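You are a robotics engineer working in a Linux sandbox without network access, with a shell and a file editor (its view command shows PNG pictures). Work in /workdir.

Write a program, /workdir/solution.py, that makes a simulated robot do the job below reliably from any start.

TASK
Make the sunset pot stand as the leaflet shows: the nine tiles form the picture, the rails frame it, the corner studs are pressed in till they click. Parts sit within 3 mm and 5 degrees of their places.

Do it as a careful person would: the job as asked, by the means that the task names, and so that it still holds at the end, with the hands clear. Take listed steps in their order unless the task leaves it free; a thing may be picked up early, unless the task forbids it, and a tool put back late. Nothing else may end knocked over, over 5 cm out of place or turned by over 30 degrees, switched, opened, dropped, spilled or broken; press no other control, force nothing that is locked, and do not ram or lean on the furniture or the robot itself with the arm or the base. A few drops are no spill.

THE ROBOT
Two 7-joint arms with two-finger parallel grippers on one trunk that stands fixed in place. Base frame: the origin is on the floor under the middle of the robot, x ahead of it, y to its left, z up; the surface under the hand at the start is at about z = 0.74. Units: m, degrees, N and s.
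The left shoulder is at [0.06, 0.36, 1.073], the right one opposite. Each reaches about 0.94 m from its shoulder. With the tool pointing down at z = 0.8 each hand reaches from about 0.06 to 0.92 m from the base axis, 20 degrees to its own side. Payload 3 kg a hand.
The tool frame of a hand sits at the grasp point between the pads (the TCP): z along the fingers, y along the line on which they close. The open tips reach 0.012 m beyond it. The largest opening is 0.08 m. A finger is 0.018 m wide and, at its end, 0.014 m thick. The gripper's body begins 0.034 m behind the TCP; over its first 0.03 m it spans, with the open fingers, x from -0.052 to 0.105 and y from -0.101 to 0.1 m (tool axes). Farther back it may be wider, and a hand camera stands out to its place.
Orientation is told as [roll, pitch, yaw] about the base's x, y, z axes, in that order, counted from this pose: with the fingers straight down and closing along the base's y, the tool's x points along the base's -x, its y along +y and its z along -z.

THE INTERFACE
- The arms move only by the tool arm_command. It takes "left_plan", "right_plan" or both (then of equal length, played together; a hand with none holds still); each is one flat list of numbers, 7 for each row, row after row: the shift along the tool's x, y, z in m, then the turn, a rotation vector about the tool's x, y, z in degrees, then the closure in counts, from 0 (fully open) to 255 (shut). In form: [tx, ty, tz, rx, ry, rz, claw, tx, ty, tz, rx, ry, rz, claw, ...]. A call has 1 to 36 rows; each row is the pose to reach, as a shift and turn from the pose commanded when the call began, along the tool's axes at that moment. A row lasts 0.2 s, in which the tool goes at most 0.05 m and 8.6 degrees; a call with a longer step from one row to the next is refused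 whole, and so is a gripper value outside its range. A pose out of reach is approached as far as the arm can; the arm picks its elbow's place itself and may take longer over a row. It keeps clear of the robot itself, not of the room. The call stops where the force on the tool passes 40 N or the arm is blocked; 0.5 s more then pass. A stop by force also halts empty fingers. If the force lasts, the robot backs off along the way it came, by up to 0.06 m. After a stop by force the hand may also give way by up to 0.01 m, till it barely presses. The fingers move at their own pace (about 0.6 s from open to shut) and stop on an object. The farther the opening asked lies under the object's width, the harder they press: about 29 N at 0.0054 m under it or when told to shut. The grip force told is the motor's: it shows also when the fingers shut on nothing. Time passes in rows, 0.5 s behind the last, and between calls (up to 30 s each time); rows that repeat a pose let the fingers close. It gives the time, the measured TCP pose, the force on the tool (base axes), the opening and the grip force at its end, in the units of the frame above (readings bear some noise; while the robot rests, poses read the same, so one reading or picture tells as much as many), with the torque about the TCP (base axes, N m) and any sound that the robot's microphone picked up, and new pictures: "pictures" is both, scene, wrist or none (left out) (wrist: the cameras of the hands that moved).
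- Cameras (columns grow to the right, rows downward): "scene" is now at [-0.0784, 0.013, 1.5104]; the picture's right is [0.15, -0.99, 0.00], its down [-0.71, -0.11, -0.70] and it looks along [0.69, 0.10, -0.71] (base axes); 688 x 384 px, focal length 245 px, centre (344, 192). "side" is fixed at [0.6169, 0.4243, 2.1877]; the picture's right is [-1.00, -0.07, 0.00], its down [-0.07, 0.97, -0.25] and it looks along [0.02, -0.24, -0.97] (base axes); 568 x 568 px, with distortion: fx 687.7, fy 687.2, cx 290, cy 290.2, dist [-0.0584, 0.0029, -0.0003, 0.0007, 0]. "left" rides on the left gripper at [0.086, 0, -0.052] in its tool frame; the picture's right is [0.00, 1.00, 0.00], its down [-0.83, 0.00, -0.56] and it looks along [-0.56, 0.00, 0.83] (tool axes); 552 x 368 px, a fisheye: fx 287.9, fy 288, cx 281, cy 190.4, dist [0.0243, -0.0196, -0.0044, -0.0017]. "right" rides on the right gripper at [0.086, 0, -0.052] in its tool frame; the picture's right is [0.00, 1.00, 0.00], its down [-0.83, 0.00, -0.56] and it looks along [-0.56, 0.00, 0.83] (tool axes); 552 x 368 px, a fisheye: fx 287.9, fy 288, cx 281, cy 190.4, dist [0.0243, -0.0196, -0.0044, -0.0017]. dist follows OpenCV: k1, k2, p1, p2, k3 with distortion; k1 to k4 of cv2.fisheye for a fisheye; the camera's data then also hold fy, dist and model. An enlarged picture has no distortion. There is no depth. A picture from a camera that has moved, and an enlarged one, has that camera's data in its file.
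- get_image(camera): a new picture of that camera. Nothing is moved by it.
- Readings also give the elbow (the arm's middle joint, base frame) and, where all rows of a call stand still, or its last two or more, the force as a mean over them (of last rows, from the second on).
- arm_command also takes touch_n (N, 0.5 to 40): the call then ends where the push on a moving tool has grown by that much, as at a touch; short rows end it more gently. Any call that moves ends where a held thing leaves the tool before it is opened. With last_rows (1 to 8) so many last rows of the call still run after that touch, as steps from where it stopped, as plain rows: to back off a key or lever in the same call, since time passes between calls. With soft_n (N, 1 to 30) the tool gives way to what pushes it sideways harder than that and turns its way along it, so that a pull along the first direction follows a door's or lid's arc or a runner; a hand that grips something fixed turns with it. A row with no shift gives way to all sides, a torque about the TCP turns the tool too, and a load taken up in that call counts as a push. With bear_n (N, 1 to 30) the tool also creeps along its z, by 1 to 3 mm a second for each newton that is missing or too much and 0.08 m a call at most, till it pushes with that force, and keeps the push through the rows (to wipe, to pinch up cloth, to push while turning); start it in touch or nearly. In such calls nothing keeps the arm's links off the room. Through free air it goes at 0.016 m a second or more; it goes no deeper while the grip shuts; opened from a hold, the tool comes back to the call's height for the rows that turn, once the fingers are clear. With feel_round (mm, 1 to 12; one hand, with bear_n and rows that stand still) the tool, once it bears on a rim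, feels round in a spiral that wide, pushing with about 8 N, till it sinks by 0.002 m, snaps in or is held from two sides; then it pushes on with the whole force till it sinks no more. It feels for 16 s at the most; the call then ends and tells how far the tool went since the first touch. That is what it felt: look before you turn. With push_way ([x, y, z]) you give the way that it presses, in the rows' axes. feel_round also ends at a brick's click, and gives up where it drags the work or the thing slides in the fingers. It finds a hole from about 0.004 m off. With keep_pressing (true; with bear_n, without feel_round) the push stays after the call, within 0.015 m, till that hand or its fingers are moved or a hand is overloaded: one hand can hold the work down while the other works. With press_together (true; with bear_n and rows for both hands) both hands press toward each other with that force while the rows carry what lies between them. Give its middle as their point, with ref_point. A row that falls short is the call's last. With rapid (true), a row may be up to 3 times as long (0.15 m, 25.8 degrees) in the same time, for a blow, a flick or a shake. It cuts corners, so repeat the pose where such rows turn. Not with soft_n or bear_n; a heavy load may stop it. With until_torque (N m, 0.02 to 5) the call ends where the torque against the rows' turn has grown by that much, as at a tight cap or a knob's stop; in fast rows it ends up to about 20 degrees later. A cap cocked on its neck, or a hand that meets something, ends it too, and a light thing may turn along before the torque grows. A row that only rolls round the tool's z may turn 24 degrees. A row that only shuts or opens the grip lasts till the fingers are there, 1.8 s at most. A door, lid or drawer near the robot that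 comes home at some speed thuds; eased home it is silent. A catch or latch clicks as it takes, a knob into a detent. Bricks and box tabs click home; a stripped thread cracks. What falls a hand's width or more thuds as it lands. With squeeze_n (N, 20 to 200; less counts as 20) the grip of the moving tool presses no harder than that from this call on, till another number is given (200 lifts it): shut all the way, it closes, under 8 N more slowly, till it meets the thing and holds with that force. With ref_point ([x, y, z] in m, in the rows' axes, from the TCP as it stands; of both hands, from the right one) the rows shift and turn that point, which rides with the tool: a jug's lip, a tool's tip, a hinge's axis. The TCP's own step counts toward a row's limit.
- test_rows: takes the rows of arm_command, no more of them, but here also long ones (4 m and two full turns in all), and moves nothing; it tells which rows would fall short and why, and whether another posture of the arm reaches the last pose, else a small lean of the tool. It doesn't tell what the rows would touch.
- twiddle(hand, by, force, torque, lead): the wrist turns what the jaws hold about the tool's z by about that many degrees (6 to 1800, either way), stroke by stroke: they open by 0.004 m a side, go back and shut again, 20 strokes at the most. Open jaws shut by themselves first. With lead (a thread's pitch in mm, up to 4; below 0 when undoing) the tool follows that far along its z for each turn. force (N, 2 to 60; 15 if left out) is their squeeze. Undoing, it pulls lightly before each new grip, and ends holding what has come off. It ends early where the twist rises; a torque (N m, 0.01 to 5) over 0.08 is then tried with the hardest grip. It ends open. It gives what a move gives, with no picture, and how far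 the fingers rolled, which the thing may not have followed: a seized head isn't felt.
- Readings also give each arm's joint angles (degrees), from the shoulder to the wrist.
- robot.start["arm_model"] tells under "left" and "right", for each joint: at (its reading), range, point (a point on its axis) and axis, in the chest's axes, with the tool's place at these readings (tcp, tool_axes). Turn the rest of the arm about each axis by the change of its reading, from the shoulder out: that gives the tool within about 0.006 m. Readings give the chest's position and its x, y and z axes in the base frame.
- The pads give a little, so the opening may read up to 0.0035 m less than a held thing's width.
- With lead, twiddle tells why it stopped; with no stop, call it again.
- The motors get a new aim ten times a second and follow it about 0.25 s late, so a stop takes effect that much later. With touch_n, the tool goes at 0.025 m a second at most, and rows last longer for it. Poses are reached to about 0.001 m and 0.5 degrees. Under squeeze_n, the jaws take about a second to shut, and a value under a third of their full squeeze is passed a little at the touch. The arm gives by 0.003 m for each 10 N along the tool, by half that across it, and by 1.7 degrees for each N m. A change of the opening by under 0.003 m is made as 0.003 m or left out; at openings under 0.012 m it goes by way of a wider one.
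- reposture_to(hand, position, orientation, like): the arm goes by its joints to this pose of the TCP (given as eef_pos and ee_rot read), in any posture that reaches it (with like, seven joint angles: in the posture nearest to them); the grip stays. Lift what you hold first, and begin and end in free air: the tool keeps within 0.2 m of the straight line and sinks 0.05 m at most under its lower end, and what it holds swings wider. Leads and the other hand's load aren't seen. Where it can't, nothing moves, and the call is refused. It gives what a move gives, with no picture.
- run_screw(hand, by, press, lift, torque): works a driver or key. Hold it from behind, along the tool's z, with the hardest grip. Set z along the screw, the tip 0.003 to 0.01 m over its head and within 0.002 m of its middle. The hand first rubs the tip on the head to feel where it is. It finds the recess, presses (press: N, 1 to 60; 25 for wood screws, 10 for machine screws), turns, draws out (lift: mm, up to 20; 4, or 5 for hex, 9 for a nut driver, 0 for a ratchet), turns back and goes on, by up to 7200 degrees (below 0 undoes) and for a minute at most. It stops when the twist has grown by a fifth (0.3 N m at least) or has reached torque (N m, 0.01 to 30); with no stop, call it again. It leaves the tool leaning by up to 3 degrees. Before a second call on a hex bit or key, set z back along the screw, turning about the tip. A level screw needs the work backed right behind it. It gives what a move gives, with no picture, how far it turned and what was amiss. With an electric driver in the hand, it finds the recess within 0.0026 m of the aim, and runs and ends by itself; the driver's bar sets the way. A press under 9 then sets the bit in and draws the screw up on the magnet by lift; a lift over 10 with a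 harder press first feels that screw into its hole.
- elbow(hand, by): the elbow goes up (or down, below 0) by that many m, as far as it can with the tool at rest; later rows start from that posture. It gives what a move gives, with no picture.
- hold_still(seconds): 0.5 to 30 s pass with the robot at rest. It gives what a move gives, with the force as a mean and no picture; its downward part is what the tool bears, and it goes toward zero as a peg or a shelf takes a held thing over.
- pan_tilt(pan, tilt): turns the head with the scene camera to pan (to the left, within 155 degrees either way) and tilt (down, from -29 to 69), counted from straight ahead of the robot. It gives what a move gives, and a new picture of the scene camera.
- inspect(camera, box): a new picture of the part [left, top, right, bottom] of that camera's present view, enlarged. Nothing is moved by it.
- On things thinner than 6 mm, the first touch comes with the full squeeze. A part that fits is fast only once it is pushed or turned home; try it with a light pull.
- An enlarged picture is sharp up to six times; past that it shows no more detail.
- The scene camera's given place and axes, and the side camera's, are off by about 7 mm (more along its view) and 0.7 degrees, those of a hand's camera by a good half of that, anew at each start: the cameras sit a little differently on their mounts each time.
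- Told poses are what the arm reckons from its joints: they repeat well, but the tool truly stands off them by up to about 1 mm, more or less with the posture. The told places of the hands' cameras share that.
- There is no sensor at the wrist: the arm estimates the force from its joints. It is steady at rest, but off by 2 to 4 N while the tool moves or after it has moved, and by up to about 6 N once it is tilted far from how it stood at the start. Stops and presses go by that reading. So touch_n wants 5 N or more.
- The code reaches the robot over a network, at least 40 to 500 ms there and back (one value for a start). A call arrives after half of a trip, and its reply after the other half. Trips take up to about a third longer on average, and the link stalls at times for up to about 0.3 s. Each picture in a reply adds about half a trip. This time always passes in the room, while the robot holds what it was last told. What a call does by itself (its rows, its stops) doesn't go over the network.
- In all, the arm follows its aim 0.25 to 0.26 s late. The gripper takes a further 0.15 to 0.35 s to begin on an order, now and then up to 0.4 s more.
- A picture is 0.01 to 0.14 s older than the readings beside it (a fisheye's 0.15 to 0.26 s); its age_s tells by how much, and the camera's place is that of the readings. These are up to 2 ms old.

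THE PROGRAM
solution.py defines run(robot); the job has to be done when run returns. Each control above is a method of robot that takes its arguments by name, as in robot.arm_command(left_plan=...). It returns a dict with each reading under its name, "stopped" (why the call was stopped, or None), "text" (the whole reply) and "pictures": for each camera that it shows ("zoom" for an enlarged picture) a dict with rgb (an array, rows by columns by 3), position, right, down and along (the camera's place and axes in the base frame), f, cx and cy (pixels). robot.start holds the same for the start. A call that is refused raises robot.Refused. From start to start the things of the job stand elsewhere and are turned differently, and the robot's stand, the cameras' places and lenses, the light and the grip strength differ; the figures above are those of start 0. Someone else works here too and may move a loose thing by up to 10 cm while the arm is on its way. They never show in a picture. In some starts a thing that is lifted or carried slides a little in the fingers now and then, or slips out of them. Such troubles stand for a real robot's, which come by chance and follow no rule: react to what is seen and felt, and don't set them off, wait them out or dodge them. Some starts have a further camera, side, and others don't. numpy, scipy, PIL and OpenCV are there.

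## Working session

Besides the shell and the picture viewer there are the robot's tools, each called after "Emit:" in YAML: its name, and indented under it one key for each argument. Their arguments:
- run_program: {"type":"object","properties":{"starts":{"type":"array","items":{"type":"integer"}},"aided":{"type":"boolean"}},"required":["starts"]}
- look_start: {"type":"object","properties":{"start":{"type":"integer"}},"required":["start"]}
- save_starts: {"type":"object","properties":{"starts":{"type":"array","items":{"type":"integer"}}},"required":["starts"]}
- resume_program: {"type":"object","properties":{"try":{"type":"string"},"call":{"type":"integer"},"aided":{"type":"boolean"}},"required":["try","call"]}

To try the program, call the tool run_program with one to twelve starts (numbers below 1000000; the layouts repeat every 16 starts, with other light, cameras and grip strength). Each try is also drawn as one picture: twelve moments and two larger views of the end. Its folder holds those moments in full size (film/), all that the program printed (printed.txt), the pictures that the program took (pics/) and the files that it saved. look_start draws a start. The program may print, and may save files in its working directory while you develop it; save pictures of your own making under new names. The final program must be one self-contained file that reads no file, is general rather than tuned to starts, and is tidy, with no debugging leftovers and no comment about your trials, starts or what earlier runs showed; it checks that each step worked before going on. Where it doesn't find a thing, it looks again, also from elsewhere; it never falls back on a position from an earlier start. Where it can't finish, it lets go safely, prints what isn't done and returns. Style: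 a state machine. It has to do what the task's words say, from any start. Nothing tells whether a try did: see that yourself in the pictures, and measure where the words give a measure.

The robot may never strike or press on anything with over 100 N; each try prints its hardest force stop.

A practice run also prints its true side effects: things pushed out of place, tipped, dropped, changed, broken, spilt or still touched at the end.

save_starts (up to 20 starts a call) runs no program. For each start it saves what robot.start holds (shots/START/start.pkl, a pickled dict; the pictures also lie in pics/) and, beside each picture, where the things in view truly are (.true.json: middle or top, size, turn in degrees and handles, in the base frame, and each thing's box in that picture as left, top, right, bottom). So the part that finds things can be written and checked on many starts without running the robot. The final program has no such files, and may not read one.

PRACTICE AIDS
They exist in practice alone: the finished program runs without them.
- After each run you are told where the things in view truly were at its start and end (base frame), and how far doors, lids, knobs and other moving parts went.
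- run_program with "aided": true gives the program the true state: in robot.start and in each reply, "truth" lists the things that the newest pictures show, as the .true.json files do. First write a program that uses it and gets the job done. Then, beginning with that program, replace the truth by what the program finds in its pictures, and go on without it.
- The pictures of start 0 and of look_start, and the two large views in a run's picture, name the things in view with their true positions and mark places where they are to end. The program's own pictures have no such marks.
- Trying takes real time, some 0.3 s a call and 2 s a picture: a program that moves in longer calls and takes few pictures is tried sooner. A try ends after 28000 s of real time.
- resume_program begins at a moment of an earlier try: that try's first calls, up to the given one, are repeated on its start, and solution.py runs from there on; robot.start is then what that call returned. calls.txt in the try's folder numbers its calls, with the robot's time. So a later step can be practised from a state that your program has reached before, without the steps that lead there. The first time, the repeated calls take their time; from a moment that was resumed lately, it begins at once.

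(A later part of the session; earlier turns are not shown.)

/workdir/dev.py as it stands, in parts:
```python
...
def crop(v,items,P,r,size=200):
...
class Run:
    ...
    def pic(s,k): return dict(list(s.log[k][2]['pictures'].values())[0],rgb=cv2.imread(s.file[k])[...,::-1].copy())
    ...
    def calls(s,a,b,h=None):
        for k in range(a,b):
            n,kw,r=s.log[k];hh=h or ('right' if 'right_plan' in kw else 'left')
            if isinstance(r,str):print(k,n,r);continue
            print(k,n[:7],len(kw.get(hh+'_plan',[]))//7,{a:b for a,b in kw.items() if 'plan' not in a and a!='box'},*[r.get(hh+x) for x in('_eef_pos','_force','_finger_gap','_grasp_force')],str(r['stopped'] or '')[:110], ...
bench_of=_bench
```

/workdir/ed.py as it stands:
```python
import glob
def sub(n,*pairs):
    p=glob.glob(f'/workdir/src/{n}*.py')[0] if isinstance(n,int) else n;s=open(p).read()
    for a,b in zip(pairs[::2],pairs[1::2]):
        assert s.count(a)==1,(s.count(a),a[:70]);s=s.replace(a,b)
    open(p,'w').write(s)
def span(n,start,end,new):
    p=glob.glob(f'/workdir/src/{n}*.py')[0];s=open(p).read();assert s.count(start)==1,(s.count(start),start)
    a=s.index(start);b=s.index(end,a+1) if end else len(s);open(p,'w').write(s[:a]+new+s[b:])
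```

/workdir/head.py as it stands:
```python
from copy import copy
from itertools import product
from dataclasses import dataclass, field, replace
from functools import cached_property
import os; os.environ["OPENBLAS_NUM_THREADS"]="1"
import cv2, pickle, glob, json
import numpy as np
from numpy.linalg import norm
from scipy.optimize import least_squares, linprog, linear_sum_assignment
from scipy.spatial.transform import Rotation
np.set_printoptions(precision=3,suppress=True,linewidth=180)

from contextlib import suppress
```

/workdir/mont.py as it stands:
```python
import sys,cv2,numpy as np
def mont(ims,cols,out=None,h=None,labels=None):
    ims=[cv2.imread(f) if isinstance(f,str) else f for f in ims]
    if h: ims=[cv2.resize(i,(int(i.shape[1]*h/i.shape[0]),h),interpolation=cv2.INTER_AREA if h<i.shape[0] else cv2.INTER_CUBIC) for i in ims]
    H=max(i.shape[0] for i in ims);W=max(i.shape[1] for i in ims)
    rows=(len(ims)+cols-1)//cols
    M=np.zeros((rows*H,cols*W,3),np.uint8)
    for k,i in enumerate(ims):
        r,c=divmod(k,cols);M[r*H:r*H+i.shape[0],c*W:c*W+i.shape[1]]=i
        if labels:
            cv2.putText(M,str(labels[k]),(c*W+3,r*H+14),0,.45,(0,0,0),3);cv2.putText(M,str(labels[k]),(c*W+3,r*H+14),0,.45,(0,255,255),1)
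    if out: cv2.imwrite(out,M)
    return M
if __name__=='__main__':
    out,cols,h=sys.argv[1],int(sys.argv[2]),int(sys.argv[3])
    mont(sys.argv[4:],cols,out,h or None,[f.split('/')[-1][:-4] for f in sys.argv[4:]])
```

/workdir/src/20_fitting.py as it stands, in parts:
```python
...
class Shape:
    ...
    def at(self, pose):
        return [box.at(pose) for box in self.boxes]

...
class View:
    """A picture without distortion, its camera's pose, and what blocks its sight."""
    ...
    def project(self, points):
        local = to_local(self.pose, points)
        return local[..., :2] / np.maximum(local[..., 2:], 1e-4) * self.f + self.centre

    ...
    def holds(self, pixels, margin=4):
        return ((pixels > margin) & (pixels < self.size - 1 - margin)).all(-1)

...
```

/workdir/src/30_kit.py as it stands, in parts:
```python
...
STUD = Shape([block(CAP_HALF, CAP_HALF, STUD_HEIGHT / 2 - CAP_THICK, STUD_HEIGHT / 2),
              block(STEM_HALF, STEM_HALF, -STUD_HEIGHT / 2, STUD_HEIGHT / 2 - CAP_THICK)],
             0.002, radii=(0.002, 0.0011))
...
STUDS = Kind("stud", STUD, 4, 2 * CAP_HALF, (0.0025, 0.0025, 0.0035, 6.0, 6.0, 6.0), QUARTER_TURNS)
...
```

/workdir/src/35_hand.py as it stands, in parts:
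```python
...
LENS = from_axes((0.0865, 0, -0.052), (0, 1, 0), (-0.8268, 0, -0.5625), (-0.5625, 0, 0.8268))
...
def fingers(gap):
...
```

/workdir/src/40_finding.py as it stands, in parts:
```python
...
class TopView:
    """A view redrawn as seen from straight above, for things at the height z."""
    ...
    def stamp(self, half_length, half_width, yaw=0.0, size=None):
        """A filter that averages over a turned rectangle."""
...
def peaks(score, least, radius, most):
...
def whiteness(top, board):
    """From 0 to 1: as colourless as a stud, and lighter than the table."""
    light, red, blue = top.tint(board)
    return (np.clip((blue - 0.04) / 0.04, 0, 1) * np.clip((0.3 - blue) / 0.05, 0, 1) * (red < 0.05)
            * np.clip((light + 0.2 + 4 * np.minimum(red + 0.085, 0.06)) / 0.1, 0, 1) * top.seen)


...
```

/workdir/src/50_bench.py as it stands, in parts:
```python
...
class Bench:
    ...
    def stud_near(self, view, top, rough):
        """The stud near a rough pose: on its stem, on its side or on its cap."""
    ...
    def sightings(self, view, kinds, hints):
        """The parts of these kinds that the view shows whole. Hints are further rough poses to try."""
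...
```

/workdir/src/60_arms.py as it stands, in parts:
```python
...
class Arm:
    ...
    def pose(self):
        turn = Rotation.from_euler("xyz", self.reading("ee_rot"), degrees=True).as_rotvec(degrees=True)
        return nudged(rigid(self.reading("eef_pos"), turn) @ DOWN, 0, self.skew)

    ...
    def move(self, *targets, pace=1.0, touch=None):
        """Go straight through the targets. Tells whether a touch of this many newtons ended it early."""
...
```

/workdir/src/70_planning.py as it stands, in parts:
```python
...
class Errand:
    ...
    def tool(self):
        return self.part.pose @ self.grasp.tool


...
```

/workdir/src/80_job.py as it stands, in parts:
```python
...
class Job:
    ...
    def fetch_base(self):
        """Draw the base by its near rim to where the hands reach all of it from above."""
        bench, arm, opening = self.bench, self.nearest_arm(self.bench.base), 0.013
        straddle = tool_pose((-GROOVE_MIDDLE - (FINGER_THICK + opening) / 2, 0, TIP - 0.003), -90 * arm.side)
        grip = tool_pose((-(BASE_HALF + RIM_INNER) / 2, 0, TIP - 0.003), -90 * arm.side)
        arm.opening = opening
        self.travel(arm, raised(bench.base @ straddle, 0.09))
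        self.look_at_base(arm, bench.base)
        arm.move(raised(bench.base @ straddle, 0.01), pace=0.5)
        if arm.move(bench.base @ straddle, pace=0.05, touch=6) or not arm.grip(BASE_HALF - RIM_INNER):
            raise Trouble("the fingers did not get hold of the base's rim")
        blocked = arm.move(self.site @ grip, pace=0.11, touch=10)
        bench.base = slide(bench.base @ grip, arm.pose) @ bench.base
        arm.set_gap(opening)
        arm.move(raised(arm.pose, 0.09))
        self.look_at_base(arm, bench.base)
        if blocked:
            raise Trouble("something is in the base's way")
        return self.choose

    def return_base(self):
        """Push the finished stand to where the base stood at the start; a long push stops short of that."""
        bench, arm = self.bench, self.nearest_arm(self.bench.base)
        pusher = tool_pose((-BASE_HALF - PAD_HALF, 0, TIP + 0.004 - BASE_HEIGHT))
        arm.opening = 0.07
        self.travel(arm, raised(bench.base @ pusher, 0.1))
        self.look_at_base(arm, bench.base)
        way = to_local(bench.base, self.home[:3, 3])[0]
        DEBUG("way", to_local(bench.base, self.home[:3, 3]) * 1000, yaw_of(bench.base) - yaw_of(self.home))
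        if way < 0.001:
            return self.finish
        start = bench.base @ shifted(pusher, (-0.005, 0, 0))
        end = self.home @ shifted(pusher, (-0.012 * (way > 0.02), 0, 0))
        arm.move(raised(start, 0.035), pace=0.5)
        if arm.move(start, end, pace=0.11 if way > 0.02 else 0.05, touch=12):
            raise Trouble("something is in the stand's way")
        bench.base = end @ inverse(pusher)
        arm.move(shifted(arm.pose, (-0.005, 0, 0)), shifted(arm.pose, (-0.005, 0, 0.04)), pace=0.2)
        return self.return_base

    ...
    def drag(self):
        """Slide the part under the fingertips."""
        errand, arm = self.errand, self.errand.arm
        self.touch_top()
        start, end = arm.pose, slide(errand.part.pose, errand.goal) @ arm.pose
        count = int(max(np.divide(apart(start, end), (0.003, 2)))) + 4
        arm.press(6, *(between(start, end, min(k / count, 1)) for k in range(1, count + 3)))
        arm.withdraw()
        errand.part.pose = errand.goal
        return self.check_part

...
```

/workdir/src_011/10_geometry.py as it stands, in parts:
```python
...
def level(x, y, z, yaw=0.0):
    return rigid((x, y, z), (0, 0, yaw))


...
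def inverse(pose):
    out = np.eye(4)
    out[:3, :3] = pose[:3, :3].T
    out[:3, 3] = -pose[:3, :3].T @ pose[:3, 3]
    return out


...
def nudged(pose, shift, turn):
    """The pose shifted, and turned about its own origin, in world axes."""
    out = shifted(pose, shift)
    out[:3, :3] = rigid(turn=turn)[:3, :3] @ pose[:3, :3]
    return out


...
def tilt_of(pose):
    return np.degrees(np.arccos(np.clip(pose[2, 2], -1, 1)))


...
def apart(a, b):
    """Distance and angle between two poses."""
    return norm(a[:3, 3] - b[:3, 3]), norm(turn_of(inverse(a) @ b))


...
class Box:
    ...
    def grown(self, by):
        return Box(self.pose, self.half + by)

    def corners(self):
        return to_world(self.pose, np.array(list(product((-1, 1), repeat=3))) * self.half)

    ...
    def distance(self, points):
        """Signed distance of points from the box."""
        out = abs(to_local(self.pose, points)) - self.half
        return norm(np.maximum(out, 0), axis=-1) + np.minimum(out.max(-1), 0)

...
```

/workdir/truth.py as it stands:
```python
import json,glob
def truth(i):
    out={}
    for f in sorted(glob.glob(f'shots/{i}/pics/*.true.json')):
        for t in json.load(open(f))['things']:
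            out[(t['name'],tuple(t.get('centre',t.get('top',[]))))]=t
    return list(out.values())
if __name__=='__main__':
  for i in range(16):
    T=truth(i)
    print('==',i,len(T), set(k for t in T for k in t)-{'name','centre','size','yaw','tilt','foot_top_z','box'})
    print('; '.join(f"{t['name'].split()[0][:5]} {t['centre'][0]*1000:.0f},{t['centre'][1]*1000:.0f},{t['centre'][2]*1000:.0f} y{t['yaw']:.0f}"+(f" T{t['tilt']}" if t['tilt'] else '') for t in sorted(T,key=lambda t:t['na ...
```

View /workdir/runs/013_start21/film.png

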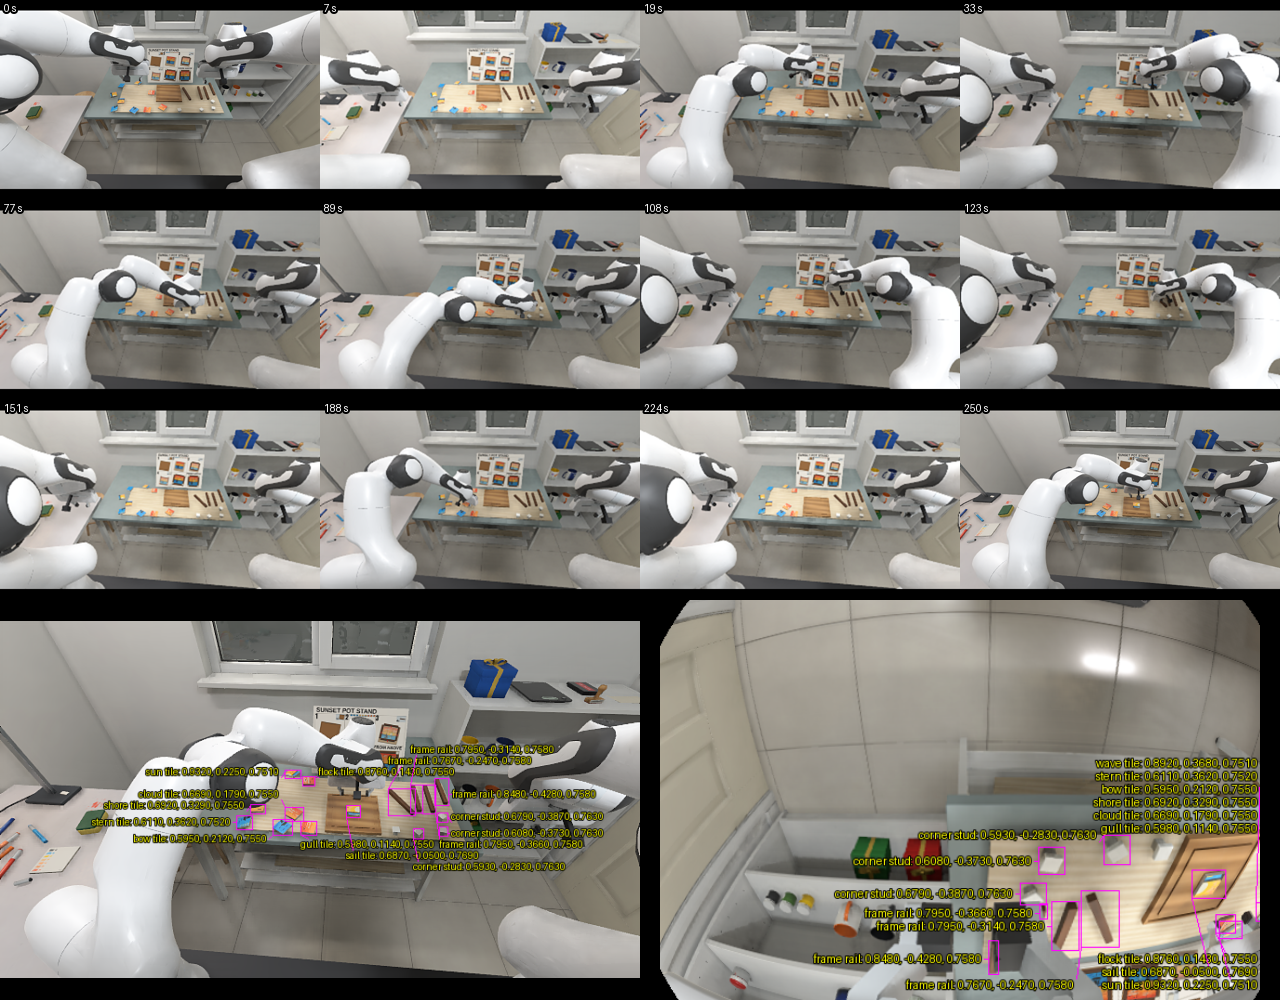

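Emit:
run_program:
  starts: [0,27,23,33,21,25]

```text
start 0: the program ran to its end; ended at 917 s after 535 calls; force stops 0; side effects: none; picture: runs/014_start0/film.png
truly, at the start (base frame, m): gull tile middle [0.751, 0.475, 0.751], turned 60.0 degrees; cloud tile middle [0.61, 0.337, 0.755], turned 31.0 degrees; flock tile middle [0.854, 0.205, 0.755], turned -35.0 degrees; shore tile middle [0.599, 0.459, 0.753], turned 146.0 degrees; sail tile middle [0.9, 0.333, 0.755], turned -139.0 degrees; sun tile middle [0.682, 0.237, 0.755], turned 103.0 degrees; bow tile middle [0.84, 0.462, 0.752], turned -4.0 degrees; stern tile middle [0.587, 0.176, 0.755], turned 12.0 degrees; wave tile middle [0.806, 0.294, 0.755], turned -19.0 degrees; frame rail middle [0.583, -0.104, 0.758], turned 87.0 degrees; frame rail middle [0.773, -0.135, 0.758], turned 28.0 degrees; frame rail middle [0.795, -0.214, 0.758], turned 0.0 degrees; frame rail middle [0.795, -0.266, 0.758], turned 0.0 degrees; corner stud middle [0.599, -0.319, 0.763], turned 96.0 degrees; corner stud middle [0.789, -0.392, 0.751], turned 173.0 degrees; corner stud middle [0.735, -0.347, 0.763], turned 97.0 degrees
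truly, at the end (base frame, m): gull tile middle [0.843, 0.101, 0.769], turned -90.0 degrees; cloud tile middle [0.843, 0.048, 0.769], turned -90.0 degrees; flock tile middle [0.843, -0.005, 0.769], turned -90.0 degrees; shore tile middle [0.79, 0.101, 0.769], turned -90.0 degrees; sail tile middle [0.791, 0.049, 0.769], turned -90.0 degrees; sun tile middle [0.79, -0.004, 0.769], turned -90.0 degrees; bow tile middle [0.738, 0.101, 0.769], turned -90.0 degrees; stern tile middle [0.738, 0.049, 0.769], turned -91.0 degrees; wave tile middle [0.737, -0.004, 0.769], turned -90.0 degrees; frame rail middle [0.703, 0.049, 0.768], turned 89.0 degrees; frame rail middle [0.878, 0.048, 0.768], turned -90.0 degrees; frame rail middle [0.789, -0.04, 0.768], turned -1.0 degrees; frame rail middle [0.79, 0.136, 0.768], turned 0.0 degrees; corner stud middle [0.702, -0.039, 0.773], turned 89.0 degrees; corner stud middle [0.878, -0.04, 0.773], turned 180.0 degrees; corner stud middle [0.703, 0.137, 0.773], turned 179.0 degrees
In the step choose: no way is open to fit the far right stud.
The pot stand is built; its parts are seen within 1.0 mm of their places.

start 27: the program ran to its end; ended at 906 s after 456 calls; force stops 0; side effects: trivet rail0 is still touched; picture: runs/014_start27/film.png
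truly, at the start (base frame, m): gull tile middle [0.744, 0.427, 0.745], turned 0.0 degrees; cloud tile middle [0.612, 0.207, 0.755], turned 129.0 degrees; flock tile middle [0.603, -0.048, 0.755], turned -160.0 degrees; shore tile middle [0.59, 0.331, 0.755], turned 10.0 degrees; sail tile middle [0.859, 0.142, 0.755], turned 15.0 degrees; sun tile middle [0.748, 0.115, 0.755], turned -2.0 degrees; bow tile middle [0.75, 0.275, 0.755], turned 103.0 degrees; stern tile middle [0.622, 0.063, 0.755], turned 51.0 degrees; wave tile middle [0.859, 0.233, 0.755], turned 2.0 degrees; frame rail middle [0.928, -0.287, 0.748], turned -86.0 degrees; frame rail middle [0.795, -0.262, 0.758], turned 0.0 degrees; frame rail middle [0.795, -0.314, 0.758], turned 0.0 degrees; frame rail middle [0.756, -0.366, 0.758], turned 0.0 degrees; corner stud middle [0.581, -0.169, 0.763], turned -122.0 degrees; corner stud middle [0.598, -0.34, 0.763], turned -172.0 degrees; corner stud middle [0.582, -0.397, 0.763], turned 128.0 degrees
truly, at the end (base frame, m): gull tile middle [0.737, 0.003, 0.769], turned -90.0 degrees; cloud tile middle [0.738, -0.05, 0.769], turned -90.0 degrees; flock tile middle [0.737, -0.102, 0.769], turned -90.0 degrees; shore tile middle [0.684, 0.003, 0.769], turned -90.0 degrees; sail tile middle [0.684, -0.05, 0.769], turned -90.0 degrees; sun tile middle [0.684, -0.103, 0.769], turned -90.0 degrees; bow tile middle [0.631, 0.003, 0.769], turned -90.0 degrees; stern tile middle [0.631, -0.05, 0.769], turned -90.0 degrees; wave tile middle [0.631, -0.103, 0.769], turned -90.0 degrees; frame rail middle [0.931, -0.292, 0.748], turned -85.0 degrees; frame rail middle [0.684, -0.138, 0.768], turned 0.0 degrees; frame rail middle [0.596, -0.048, 0.768], turned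 90.0 degrees; frame rail middle [0.686, 0.038, 0.768], turned 0.0 degrees; corner stud middle [0.597, -0.225, 0.763], turned -120.0 degrees; corner stud middle [0.598, -0.34, 0.763], turned -172.0 degrees; corner stud middle [0.582, -0.397, 0.763], turned 128.0 degrees
In the step fit_in: the tile left the fingers.
In the step drag: arm_command was refused: plan must be a list of 7 to 252 entries.
In the step drag: arm_command was refused: plan must be a list of 7 to 252 entries.
In the step drag: arm_command was refused: plan must be a list of 7 to 252 entries.
In the step drag: arm_command was refused: plan must be a list of 7 to 252 entries.
In the step drag: arm_command was refused: plan must be a list of 7 to 252 entries.
In the step drag: arm_command was refused: plan must be a list of 7 to 252 entries.
In the step drag: arm_command was refused: plan must be a list of 7 to 252 entries.

start 23: the program ran to its end; ended at 1003 s after 538 calls; force stops 0; side effects: none; picture: runs/014_start23/film.png
truly, at the start (base frame, m): gull tile middle [0.937, 0.438, 0.751], turned -20.0 degrees; cloud tile middle [0.602, 0.357, 0.755], turned -46.0 degrees; flock tile middle [0.818, 0.438, 0.755], turned -2.0 degrees; shore tile middle [0.814, 0.518, 0.751], turned 103.0 degrees; sail tile middle [0.883, 0.355, 0.755], turned 23.0 degrees; sun tile middle [0.629, 0.146, 0.755], turned -154.0 degrees; bow tile middle [0.608, 0.517, 0.751], turned 3.0 degrees; stern tile middle [0.693, 0.253, 0.755], turned -139.0 degrees; wave tile middle [0.748, 0.352, 0.755], turned 2.0 degrees; frame rail middle [0.795, -0.06, 0.758], turned 0.0 degrees; frame rail middle [0.668, -0.268, 0.758], turned -2.0 degrees; frame rail middle [0.795, -0.164, 0.758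], turned 0.0 degrees; frame rail middle [0.795, -0.216, 0.758], turned 0.0 degrees; corner stud middle [0.683, -0.055, 0.763], turned -18.0 degrees; corner stud middle [0.725, -0.319, 0.753], turned -50.0 degrees; corner stud middle [0.873, -0.265, 0.763], turned 34.0 degrees
truly, at the end (base frame, m): gull tile middle [0.843, 0.154, 0.769], turned -89.0 degrees; cloud tile middle [0.843, 0.101, 0.769], turned -90.0 degrees; flock tile middle [0.843, 0.048, 0.769], turned -91.0 degrees; shore tile middle [0.79, 0.154, 0.769], turned -89.0 degrees; sail tile middle [0.791, 0.101, 0.769], turned -89.0 degrees; sun tile middle [0.791, 0.048, 0.769], turned -91.0 degrees; bow tile middle [0.738, 0.153, 0.769], turned -89.0 degrees; stern tile middle [0.738, 0.101, 0.769], turned -90.0 degrees; wave tile middle [0.738, 0.048, 0.769], turned -90.0 degrees; frame rail middle [0.789, 0.189, 0.768], turned 1.0 degrees; frame rail middle [0.703, 0.101, 0.768], turned 90.0 degrees; frame rail middle [0.878, 0.101, 0.768], turned 90.0 degrees; frame rail middle [0.791, 0.013, 0.768], turned 0.0 degrees; corner stud middle [0.878, 0.189, 0.773], turned -1.0 degrees; corner stud middle [0.702, 0.189, 0.773], turned 1.0 degrees; corner stud middle [0.703, 0.013, 0.773], turned 90.0 degrees
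In the step pick: the fingers missed the tile.
In the step set_down: the rail left the fingers.
In the step return_base: something is in the stand's way.
The pot stand is built; its parts are seen within 1.0 mm of their places.

start 33: the program ran to its end; ended at 897 s after 528 calls; force stops 0; side effects: none; picture: runs/014_start33/film.png
truly, at the start (base frame, m): gull tile middle [0.876, 0.521, 0.755], turned -9.0 degrees; cloud tile middle [0.776, 0.581, 0.75], turned -119.0 degrees; flock tile middle [0.84, 0.315, 0.755], turned -88.0 degrees; shore tile middle [0.782, 0.431, 0.755], turned 172.0 degrees; sail tile middle [0.639, 0.562, 0.752], turned 74.0 degrees; sun tile middle [0.664, 0.472, 0.755], turned 80.0 degrees; bow tile middle [0.694, 0.392, 0.755], turned 102.0 degrees; stern tile middle [0.626, 0.307, 0.755], turned -104.0 degrees; wave tile middle [0.906, 0.399, 0.755], turned -1.0 degrees; frame rail middle [0.61, 0.169, 0.758], turned -91.0 degrees; frame rail middle [0.795, -0.062, 0.758], turned 0.0 degrees; frame rail middle [0.795, -0.114, 0.758], turned 0.0 degrees; frame rail middle [0.795, -0.166, 0.758], turned 0.0 degrees; corner stud middle [0.552, -0.1, 0.751], turned 174.0 degrees; corner stud middle [0.601, 0.058, 0.763], turned 117.0 degrees; corner stud middle [0.6, -0.001, 0.763], turned 45.0 degrees
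truly, at the end (base frame, m): gull tile middle [0.841, 0.203, 0.769], turned -89.0 degrees; cloud tile middle [0.842, 0.15, 0.769], turned -90.0 degrees; flock tile middle [0.841, 0.097, 0.769], turned -90.0 degrees; shore tile middle [0.789, 0.203, 0.769], turned -90.0 degrees; sail tile middle [0.789, 0.15, 0.769], turned -90.0 degrees; sun tile middle [0.788, 0.098, 0.769], turned -90.0 degrees; bow tile middle [0.736, 0.202, 0.769], turned -89.0 degrees; stern tile middle [0.736, 0.15, 0.769], turned -90.0 degrees; wave tile middle [0.736, 0.097, 0.769], turned -90.0 degrees; frame rail middle [0.788, 0.239, 0.768], turned -179.0 degrees; frame rail middle [0.877, 0.15, 0.768], turned 90.0 degrees; frame rail middle [0.789, 0.063, 0.768], turned 0.0 degrees; frame rail middle [0.701, 0.15, 0.768], turned 90.0 degrees; corner stud middle [0.878, 0.063, 0.773], turned -90.0 degrees; corner stud middle [0.701, 0.238, 0.773], turned -180.0 degrees; corner stud middle [0.877, 0.239, 0.773], turned 90.0 degrees
In the step pick: the fingers missed the tile.
In the step return_base: something is in the stand's way.
The pot stand is built; its parts are seen within 1.3 mm of their places.

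start 21: the program ran to its end; ended at 905 s after 496 calls; force stops 0; side effects: none; picture: runs/014_start21/film.png
truly, at the start (base frame, m): gull tile middle [0.598, 0.114, 0.755], turned -5.0 degrees; cloud tile middle [0.625, 0.0, 0.755], turned -124.0 degrees; flock tile middle [0.793, 0.094, 0.755], turned 176.0 degrees; shore tile middle [0.692, 0.329, 0.755], turned 97.0 degrees; sail tile middle [0.778, 0.412, 0.745], turned -160.0 degrees; sun tile middle [0.932, 0.225, 0.751], turned -23.0 degrees; bow tile middle [0.595, 0.212, 0.755], turned -32.0 degrees; stern tile middle [0.611, 0.362, 0.752], turned -173.0 degrees; wave tile middle [0.892, 0.368, 0.751], turned -107.0 degrees; frame rail middle [0.783, -0.2, 0.758], turned -164.0 degrees; frame rail middle [0.848, -0.428, 0.758], turned -179.0 degrees; frame rail middle [0.795, -0.314, 0.758], turned 0.0 degrees; frame rail middle [0.795, -0.366, 0.758], turned 0.0 degrees; corner stud middle [0.593, -0.283, 0.763], turned -51.0 degrees; corner stud middle [0.608, -0.373, 0.763], turned 168.0 degrees; corner stud middle [0.679, -0.387, 0.763], turned 130.0 degrees
truly, at the end (base frame, m): gull tile middle [0.843, 0.005, 0.769], turned -90.0 degrees; cloud tile middle [0.844, -0.048, 0.769], turned -90.0 degrees; flock tile middle [0.844, -0.101, 0.769], turned -90.0 degrees; shore tile middle [0.791, 0.005, 0.769], turned -90.0 degrees; sail tile middle [0.792, -0.048, 0.769], turned -90.0 degrees; sun tile middle [0.791, -0.101, 0.769], turned -90.0 degrees; bow tile middle [0.739, 0.004, 0.769], turned -89.0 degrees; stern tile middle [0.738, -0.048, 0.769], turned -90.0 degrees; wave tile middle [0.738, -0.101, 0.769], turned -90.0 degrees; frame rail middle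 [0.703, -0.048, 0.768], turned -89.0 degrees; frame rail middle [0.878, -0.047, 0.768], turned -90.0 degrees; frame rail middle [0.791, -0.136, 0.768], turned 0.0 degrees; frame rail middle [0.789, 0.04, 0.768], turned 1.0 degrees; corner stud middle [0.88, -0.136, 0.773], turned 0.0 degrees; corner stud middle [0.704, -0.137, 0.773], turned -180.0 degrees; corner stud middle [0.702, 0.039, 0.773], turned -178.0 degrees
The pot stand is built; its parts are seen within 1.6 mm of their places.

start 25: the program ran to its end; ended at 937 s after 518 calls; force stops 0; side effects: none; picture: runs/014_start25/film.png
truly, at the start (base frame, m): gull tile middle [0.823, 0.391, 0.755], turned 153.0 degrees; cloud tile middle [0.592, 0.292, 0.755], turned 165.0 degrees; flock tile middle [0.638, -0.055, 0.755], turned 61.0 degrees; shore tile middle [0.587, 0.377, 0.755], turned 93.0 degrees; sail tile middle [0.696, 0.514, 0.745], turned 98.0 degrees; sun tile middle [0.573, 0.15, 0.753], turned 102.0 degrees; bow tile middle [0.931, 0.371, 0.751], turned 58.0 degrees; stern tile middle [0.853, 0.244, 0.755], turned -152.0 degrees; wave tile middle [0.583, 0.454, 0.754], turned 75.0 degrees; frame rail middle [0.673, -0.341, 0.758], turned -9.0 degrees; frame rail middle [0.795, -0.095, 0.758], turned 13.0 degrees; frame rail middle [0.795, -0.214, 0.758], turned 0.0 degrees; frame rail middle [0.795, -0.266, 0.758], turned 0.0 degrees; corner stud middle [0.669, -0.139, 0.763], turned -122.0 degrees; corner stud middle [0.571, -0.066, 0.753], turned 174.0 degrees; corner stud middle [0.564, -0.211, 0.751], turned -169.0 degrees
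truly, at the end (base frame, m): gull tile middle [0.841, 0.104, 0.769], turned -90.0 degrees; cloud tile middle [0.842, 0.051, 0.769], turned -90.0 degrees; flock tile middle [0.842, -0.001, 0.769], turned -90.0 degrees; shore tile middle [0.788, 0.104, 0.769], turned -89.0 degrees; sail tile middle [0.79, 0.051, 0.769], turned -90.0 degrees; sun tile middle [0.789, -0.002, 0.769], turned -90.0 degrees; bow tile middle [0.736, 0.104, 0.769], turned -89.0 degrees; stern tile middle [0.737, 0.051, 0.769], turned -90.0 degrees; wave tile middle [0.737, -0.002, 0.769], turned -90.0 degrees; frame rail middle [0.788, 0.139, 0.768], turned 1.0 degrees; frame rail middle [0.877, 0.051, 0.768], turned 90.0 degrees; frame rail middle [0.789, -0.037, 0.768], turned 0.0 degrees; frame rail middle [0.702, 0.05, 0.768], turned 91.0 degrees; corner stud middle [0.877, 0.139, 0.773], turned -90.0 degrees; corner stud middle [0.702, -0.038, 0.773], turned 180.0 degrees; corner stud middle [0.878, -0.037, 0.773], turned -89.0 degrees
The pot stand is built; its parts are seen within 0.9 mm of their places.
```

```bash
cd /workdir; grep -B12 -A12 'no way' runs/014_start0/out.txt | cut -c1-170; for s in 23 33; do grep -B7 -A12 "stand's way" runs/014_start$s/out.txt | cut -c1-170; done; grep -h FINAL runs/014*/out.txt; for s in 0 27 23 33 21 25; do echo $s $(grep -E -o ' (find_again|survey|search|recover) ' runs/014_start$s/out.txt | sort | uniq -c); done
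```

```text
    base #114 d [ 0.71 -0.01  0.01] r [ 0.    0.   -0.11] s 0.81 w 0.78 m 0.58 n 325
    look_at_load #115 d [ 0.27 -0.03 -0.39] r [ 0.02  0.05 -0.  ] s 0.92 w 0.62 m 0.70 n 60
    off [-0.06 -0.04  0.97] [ 0.4  -0.1  -0.08] [0.4, 0.6, 1.2] 0.0
[457] t=772 real=761 press_home 
    ! 461 stopped in row 8 (right hand): the force on the tool changed by as much as was asked; the  None
    proud 1.3248 0.0
    ! 462 None snap
    press [0.5991, -0.0396, 0.7981] [-11.9, -6.8, 29.8] snap
    proud 0.0248
[463] t=784 real=771 check_stand 
    base #116 d [ 0.2   0.55 -0.11] r [0.   0.   0.03] s 0.84 w 0.83 m 0.63 n 505
[465] t=785 real=773 choose 
>>> In the step choose: no way is open to fit the far right stud.
[465] t=785 real=773 recover 
[465] t=785 real=773 survey 
    base #118 d [ 1.93  1.33 -2.61] r [0.   0.   0.14] s 0.81 w 0.82 m 0.63 n 859
    check the near rail #129 d [-0.29  0.21  0.  ] r [ 0.    0.   -0.24] s 0.63 w 0.33 m 0.49 n 110
    check the near left stud #133 d [ 0.07 -0.04  0.  ] r [ 0.  0. -0.] s 0.59 w 0.58 m 0.48 n 117
    base #135 d [-2.54 -0.13  2.  ] r [0.   0.   0.09] s 0.90 w 0.90 m 0.70 n 554
[473] t=807 real=799 choose 
[473] t=807 real=800 sight carry right stud None at [ 787.91 -391.23  751.1 ] tilt 72 lean 48 depth 0.013 open 0.040 cost 1.8 -> [ 744.79 -103.69  762.3 ]
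    part #137 d [ 1.14  0.36 -0.16] r [0.18 0.07 0.61] s 0.85 w 0.92 m 0.69 n 59
[476] t=816 real=805 pick 
    look_at_load #138 d [-0.65 -0.04 -1.62] r [ 0.05 -0.24 -0.02] s 0.95 w 1.00 m 0.82 n 41
[481] t=823 real=812 set_down 
[510] t=948 real=918 choose 
[510] t=948 real=918 inspect 
    base #141 d [ 0.08 -0.3  -0.02] r [ 0.    0.   -0.05] s 0.85 w 0.83 m 0.69 n 946
[513] t=956 real=923 return_base 
    base #159 d [-0.01  0.14  0.11] r [0.   0.   0.02] s 0.81 w 0.82 m 0.65 n 576
    way [103.78   0.84  -0.22] -0.0973
    ! 518 stopped in row 8 (left hand): the force on the tool changed by as much as was asked; the c None
>>> In the step return_base: something is in the stand's way.
[518] t=970 real=938 recover 
[520] t=973 real=940 survey 
    base #160 d [-4.97  0.33 -0.38] r [0.   0.   0.21] s 0.30 w 0.29 m 0.22 n 889
    base #161 d [15.42  2.39 -0.38] r [ 0.    0.   -1.84] s 0.84 w 0.81 m 0.66 n 881
[527] t=977 real=947 choose 
[527] t=977 real=947 inspect 
    base #179 d [-0.03 -0.14  0.34] r [ 0.    0.   -0.02] s 0.86 w 0.80 m 0.68 n 949
[528] t=977 real=948 return_base 
    base #197 d [-0.09  0.17  0.21] r [0.   0.   0.06] s 0.82 w 0.82 m 0.65 n 567
    way [15.39 -0.28 -0.18] 0.23
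[534] t=997 real=962 return_base 
    base #198 d [0.68 1.22 0.34] r [0.   0.   0.25] s 0.82 w 0.80 m 0.64 n 576
[495] t=835 real=840 return_base 
    base #151 d [ 0.46  1.32 -0.16] r [0.   0.   0.04] s 0.84 w 0.82 m 0.67 n 566
    way [104.1   -3.47  -0.91] 0.5018
[501] t=851 real=859 return_base 
    base #152 d [-1.25  0.92  0.79] r [ 0.    0.   -0.23] s 0.81 w 0.81 m 0.64 n 561
    way [13.25 -0.87 -0.79] -0.2254
    ! 506 stopped in row 5 (left hand): the force on the tool changed by as much as was asked; the c None
>>> In the step return_base: something is in the stand's way.
[506] t=860 real=869 recover 
[508] t=863 real=871 survey 
    base #153 d [12.19 -0.27 -0.34] r [0.   0.   0.43] s 0.73 w 0.67 m 0.53 n 811
[513] t=866 real=876 choose 
[513] t=866 real=876 inspect 
    base #171 d [-0.69 -0.25  0.42] r [0.   0.   0.02] s 0.77 w 0.70 m 0.57 n 803
[514] t=866 real=877 return_base 
    base #189 d [ 0.4   1.4  -0.23] r [0.   0.   0.03] s 0.82 w 0.83 m 0.65 n 576
    way [ 1.34 -1.79 -0.63] 0.2499
[519] t=882 real=886 return_base 
    base #190 d [-1.33  1.32  0.99] r [0.   0.   0.26] s 0.80 w 0.80 m 0.61 n 575
    way [ 1.32 -1.33 -0.99] 0.2594
    FINAL [ 3.65 -0.84 -2.79] -0.4018
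    FINAL [ 2.47  1.56 -1.36] 0.366
    FINAL [-0.14  0.72  0.46] 0.1782
    FINAL [ 1.63  1.23 -1.55] 0.2524
    FINAL [-1.71  0.41  0.82] 0.2163
0 1 recover 1 search 1 survey
27 8 recover 7 survey
23 3 recover 3 survey
33 2 recover 2 survey
21
25 1 find_again
```

```bash
cd /workdir && python3 - <<'E'
from dev import *
r=Run('014_start23');r.calls(513,538,'left');print(r.log[517][2]['text'][:400])
r=Run('014_start33');r.calls(495,528,'left')
E
```

```text
513 arm_com 14 {} [0.5745, 0.0993, 0.8646] [-0.5, -1.3, 0.6] 0.0698 0.0  
514 inspect 0 {'camera': 'left'} None None None None  
515 arm_com 4 {} [0.5691, 0.0998, 0.8019] [1.6, -1.4, 1.1] 0.0698 0.1  
516 arm_com 20 {'touch_n': 12} [0.6258, 0.0996, 0.7664] [-5.8, -2.9, 0.3] 0.0698 0.1  
517 arm_com 9 {'touch_n': 12} [0.6593, 0.1002, 0.7666] [1.4, -0.2, 0.4] 0.0698 0.2 stopped in row 8 (left hand): the force on the tool changed by as much as was asked; the commanded pose now li 
518 arm_com 2 {} [0.6592, 0.1, 0.7666] [1.4, -0.2, 0.2] 0.076 0.0  
519 arm_com 3 {} [0.6587, 0.1005, 0.8064] [0.6, -2.7, 0.3] 0.076 0.0  
520 arm_com 16 {} [0.4204, 0.4799, 1.0004] [0.8, -1.9, -0.3] 0.076 0.0  
521 inspect 0 {'camera': 'scene'} None None None None  
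522 inspect 0 {'camera': 'scene'} None None None None  
523 inspect 0 {'camera': 'scene'} None None None None  
524 inspect 0 {'camera': 'scene'} None None None None  
525 inspect 0 {'camera': 'scene'} None None None None  
526 inspect 0 {'camera': 'scene'} None None None None  
527 inspect 0 {'camera': 'scene'} None None None None  
528 arm_com 15 {} [0.661, 0.0983, 0.8652] [-0.1, -3.7, -0.7] 0.0698 0.1  
529 inspect 0 {'camera': 'left'} None None None None  
530 arm_com 4 {} [0.658, 0.1003, 0.8016] [0.1, -2.7, 0.6] 0.0698 0.1  
531 arm_com 20 {'touch_n': 12} [0.6629, 0.0985, 0.7668] [-7.0, -2.2, 2.6] 0.0698 0.1  
532 arm_com 7 {'touch_n': 12} [0.679, 0.0999, 0.7666] [-7.2, -1.3, 2.0] 0.0698 0.0  
533 arm_com 7 {} [0.6758, 0.1005, 0.8063] [1.0, -3.0, -1.9] 0.0698 0.0  
534 arm_com 5 {} [0.6771, 0.1006, 0.8663] [-0.1, -2.4, 0.2] 0.0698 0.1  
535 inspect 0 {'camera': 'left'} None None None None  
536 arm_com 15 {} [0.4201, 0.4801, 0.9982] [0.0, -2.1, 1.3] 0.0698 0.1  
537 inspect 0 {'camera': 'scene'} None None None None  
time: 970.2
left_eef_pos: [0.6593, 0.1002, 0.7666]
left_ee_rot: [0.0, -0.1, 0.2]
left_force: [1.4, -0.2, 0.4]
left_torque: [0.14, 0.19, -0.08]
left_finger_gap: 0.0698
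left_grasp_force: 0.2
left_joint angles: [5.9, 46.2, 18.6, 100.6, -22.6, 36.8, 37.6]
left_elbow: [0.3377, 0.3049, 1.2352]
right_eef_pos: [0.4197, -0.4794, 1.0015]
right_ee_rot: [0.0, 0.0, -0.2]
right_force: [-0.8, 0.9, -1.9]
right_to
495 arm_com 13 {} [0.5719, 0.1478, 0.8669] [-1.9, -0.5, -1.6] 0.07 0.1  
496 inspect 0 {'camera': 'left'} None None None None  
497 arm_com 4 {} [0.5695, 0.151, 0.8013] [-1.2, -0.7, -0.3] 0.07 0.1  
498 arm_com 20 {'touch_n': 12} [0.627, 0.1492, 0.7663] [-9.3, 0.0, 1.8] 0.07 0.1  
499 arm_com 9 {'touch_n': 12} [0.6653, 0.1486, 0.7638] [-5.7, -1.0, -0.2] 0.07 0.0  
500 arm_com 7 {} [0.6626, 0.1493, 0.8047] [-2.2, -1.2, -1.3] 0.07 0.0  
501 arm_com 5 {} [0.6661, 0.1491, 0.8651] [0.0, -0.6, -0.4] 0.07 0.0  
502 inspect 0 {'camera': 'left'} None None None None  
503 arm_com 4 {} [0.6604, 0.151, 0.8011] [-0.2, -0.9, 0.0] 0.07 0.0  
504 arm_com 20 {'touch_n': 12} [0.6661, 0.149, 0.7657] [-8.2, -0.9, 0.2] 0.07 0.0  
505 arm_com 6 {'touch_n': 12} [0.6759, 0.1496, 0.7654] [-1.9, -1.8, -1.0] 0.07 0.1 stopped in row 5 (left hand): the force on the tool changed by as much as was asked; the commanded pose now li 
506 arm_com 2 {} [0.6758, 0.1495, 0.7655] [-1.9, -1.9, -0.8] 0.0759 0.0  
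507 arm_com 3 {} [0.6759, 0.1497, 0.8059] [-1.8, -0.7, -0.5] 0.0759 0.1  
508 arm_com 15 {} [0.4205, 0.4812, 0.9994] [-0.6, -1.9, -0.5] 0.0759 0.1  
509 inspect 0 {'camera': 'scene'} None None None None  
510 inspect 0 {'camera': 'scene'} None None None None  
511 inspect 0 {'camera': 'scene'} None None None None  
512 inspect 0 {'camera': 'scene'} None None None None  
513 inspect 0 {'camera': 'scene'} None None None None  
514 arm_com 15 {} [0.6778, 0.1497, 0.8658] [-1.9, -2.2, 0.2] 0.07 0.1  
515 inspect 0 {'camera': 'left'} None None None None  
516 arm_com 4 {} [0.6725, 0.1501, 0.8017] [-1.3, 0.2, 1.2] 0.07 0.1  
517 arm_com 20 {'touch_n': 12} [0.6775, 0.1495, 0.7648] [-4.0, -0.5, 1.8] 0.0702 0.5  
518 arm_com 7 {} [0.6732, 0.1494, 0.8048] [-1.6, -1.7, -1.0] 0.07 0.0  
519 arm_com 5 {} [0.6788, 0.1485, 0.8653] [-1.1, -0.6, 0.0] 0.07 0.1  
520 inspect 0 {'camera': 'left'} None None None None  
521 arm_com 4 {} [0.6723, 0.1508, 0.8009] [-1.8, -1.6, 0.2] 0.07 0.1  
522 arm_com 20 {'touch_n': 12} [0.6774, 0.1484, 0.7654] [-6.7, -1.2, 1.2] 0.07 0.1  
523 arm_com 7 {} [0.673, 0.1485, 0.8056] [-1.2, -0.9, -1.4] 0.07 0.0  
524 arm_com 5 {} [0.6786, 0.1494, 0.8654] [-1.2, -0.3, 0.4] 0.07 0.0  
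525 inspect 0 {'camera': 'left'} None None None None  
526 arm_com 15 {} [0.4191, 0.4799, 0.999] [-1.9, -1.0, -1.0] 0.07 0.1  
527 inspect 0 {'camera': 'scene'} None None None None  
```

```bash
cd /workdir && python3 - <<'E'
from tplan import *
r=Run('014_start0')
for k in (465,473):
    b=bench_of(r.states[k]);print([(p.middle,tilt_of(p.pose),p.pose[:3,2]) for p in b.loose])
E
grep -B4 -A4 find_again runs/014_start25/out.txt | cut -c1-170; grep -h -E 'head|board' runs/014*/out.txt
```

```text
[(array([ 0.951, -0.205,  0.752]), np.float64(0.0), array([0., 0., 1.]))]
[(array([ 0.788, -0.391,  0.751]), np.float64(72.0), array([-0.136, -0.941,  0.309]))]
    board [743.79  49.9  750.26] [744.76  49.96 750.26] 0.0178 0.7947
[32] t=48 real=91 choose 
[32] t=48 real=94 sight carry left tile 2 at [638.26 -54.87 755.26] tilt 0 lean 0 depth 0.0085 open 0.066 cost 0.0 -> [ 630.83 -178.83  755.26]
    part #0 d [ 1.4   1.9  -0.27] r [0.13 0.39 0.77] s 0.09 w 0.00 m 0.09 n 127
[34] t=76 real=107 find_again 
[35] t=76 real=109 choose 
[35] t=76 real=114 sight carry right tile 2 at [ 631.89 -106.66  755.26] tilt 0 lean 0 depth 0.0085 open 0.066 cost 0.0 -> [ 668.83 -198.71  755.26]
    part #1 d [ 0.29  0.15 -0.02] r [-0.04  0.31  0.14] s 0.99 w 0.97 m 0.81 n 102
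[39] t=91 real=123 pick 
    head 0.0032 0.3742
    board [743.88  49.64 749.55] [744.97  50.77 749.55] -0.0661 0.6711
    head 0.0144 0.4091
    board [744.67 -53.57 749.53] [745.66 -49.63 749.53] 0.0549 0.836
    head 0.0053 0.8553
    board [740.06  99.8  749.93] [744.72  99.97 749.93] -0.0316 0.9037
    head 0.0073 1.0411
    board [743.79  49.9  750.26] [744.76  49.96 750.26] 0.0178 0.7947
    head 0.0058 0.9635
    board [740.52 -50.07 750.26] [745.28 -50.23 750.26] -0.0788 0.8685
    head 0.0055 0.617
    board [740.45 145.34 748.85] [744.85 148.86 748.85] 0.1124 0.8447
```

```bash
cd /workdir && python3 - <<'E'
from ed import *
sub(80,"count = int(max(np.divide(apart(start, end), (0.003, 2)))) + 4","count = min(int(max(np.divide(apart(start, end), (0.003, 2)))) + 4, 30)",
"pace=0.11 if way > 0.02 else 0.05, touch=12","pace=0.11 if way > 0.02 else 0.05, touch=22","blocked = arm.move(self.site @ grip, pace=0.11, touch=10)","blocked = arm.move(self.site @ grip, pace=0.11, touch=14)")
from dev import *
r=Run('014_start0');K=sorted(r.states);print(K[:4]);ims=[];lb=[]
b=bench_of(r.states[K[0]]);M=r.states[K[0]]['mounts'];sk=r.states[K[0]]['skews']
for k in list(range(28,K[1]))+list(range(466,470)):
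    if k in r.file:
        c=r.log[k][1]['camera'];v=View(r.pic(k),M[0])
        if c!='scene':
            i=1+(c=='right');tool=nudged(v.told@inverse(LENS),0,sk[i-1]);tool[:3,3]=r.log[k-1][2][c+'_eef_pos'];v.pose=tool@LENS@M[i];v.blockers=[x.grown(.001).at(tool) for x in fingers(.08)]
        for p in b.sightings(v,[STUDS],()):
            print(k,c,p.middle,tilt_of(p.pose),round(p.quality,2));ims.append(crop(v,[(STUD,p.pose)],p.middle,.04,200));lb.append(f'{k} {p.quality:.2f}')
        if c=='scene' and v.holds(v.project(np.array([.788,-.391,.751]))): ims.append(crop(v,[],[.788,-.391,.751],.04,200));lb.append(f'{k} true')
mont(ims,8,'v/m.png',labels=lb)
E
```

```text
[32, 43, 46, 51]
29 scene [0.642 0.02  0.762] 0.0 1.0
30 scene [ 0.599 -0.318  0.762] 0.0 0.97
30 scene [ 0.735 -0.346  0.762] 0.0 1.03
30 scene [0.642 0.02  0.762] 0.0 0.99
33 left [0.641 0.019 0.762] 0.0 1.02
38 right [0.642 0.018 0.762] 0.0 0.99
42 right [ 0.598 -0.319  0.762] 0.0 1.03
42 right [ 0.734 -0.348  0.762] 0.0 0.92
42 right [ 0.951 -0.205  0.752] 0.0 0.71
467 scene [0.609 0.139 0.762] 0.0 0.86
467 scene [ 0.608 -0.039  0.762] 0.0 0.99
469 scene [0.609 0.139 0.762] 0.0 0.93
469 scene [ 0.608 -0.039  0.762] 0.0 1.07
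```

View /workdir/v/m.png

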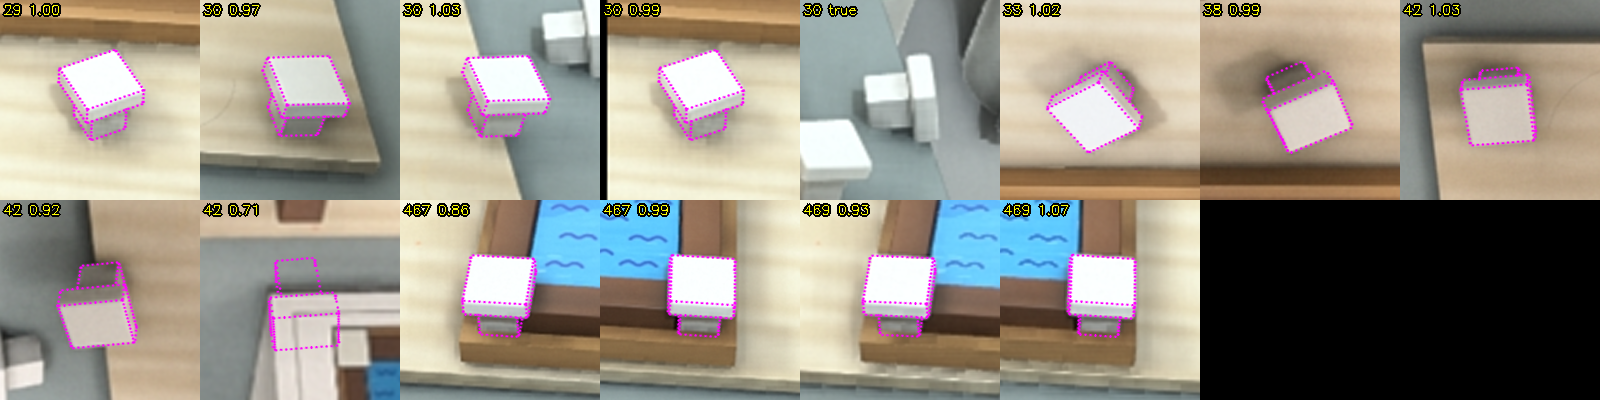

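```bash
cd /workdir && python3 - <<'E'
from dev import *
r=Run('014_start0');ims=[]
b=bench_of(r.states[32]);M=r.states[32]['mounts'];sk=r.states[32]['skews']
print(b.table.corners().min(0),b.table.corners().max(0))
for k in (30,42):
    c=r.log[k][1]['camera'];v=View(r.pic(k),M[0])
    if c!='scene':
        i=1+(c=='right');tool=nudged(v.told@inverse(LENS),0,sk[i-1]);tool[:3,3]=r.log[k-1][2][c+'_eef_pos'];v.pose=tool@LENS@M[i];v.blockers=[x.grown(.001).at(tool) for x in fingers(.08)]
    low,high=b.table.corners().min(0),b.table.corners().max(0)
    top=TopView(v,b.board_z+.01,(low[0]-.04,1.05),(low[1]-.04,0),.002)
    free=b.table.distance(top.points)<.03
    w=np.float32(whiteness(top,b.board)*free)
    inner,outer=(cv2.filter2D(w,-1,top.stamp(h,h)) for h in (.012,.035))
    print([(top.points[a][:2],round(float((inner-outer)[a]),2)) for a in peaks((inner-outer)*free,.08,13,8)])
    p=b.stud_near(v,top,level(.788,-.391,.751));print(p and (p.middle,p.quality))
    ims+=[np.uint8(np.clip(top.colour[...,::-1],0,255)),np.uint8(np.dstack([w]*3)*255),np.uint8(np.dstack([np.clip(inner-outer,0,1)]*3)*255)]
mont([cv2.resize(i[::-1,::-1],None,fx=1.2,fy=1.2) for i in ims],6,'v/m.png')
E
```

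```text
[ 0.52  -0.408  0.7  ] [1.246 0.672 0.74 ]
[(array([ 0.612, -0.324]), 0.85), (array([ 0.744, -0.352]), 0.8), (array([ 0.966, -0.2  ]), 0.67), (array([ 0.788, -0.39 ]), 0.66), (array([ 0.95 , -0.014]), 0.63), (array([ 0.95 , -0.134]), 0.62), (array([ 0.95 , -0.042]), 0.61), (array([ 0.952, -0.074]), 0.59)]
(array([ 0.788, -0.391,  0.751]), np.float64(1.0198623553906263))
[(array([ 0.604, -0.318]), 0.84), (array([ 0.75 , -0.348]), 0.83), (array([ 0.712, -0.418]), 0.76), (array([ 1.028, -0.418]), 0.74), (array([ 0.946, -0.12 ]), 0.73), (array([ 0.784, -0.402]), 0.72), (array([ 0.518, -0.142]), 0.68), (array([ 1.016, -0.052]), 0.67)]
(array([ 0.787, -0.393,  0.751]), np.float64(0.9086967354456459))
```

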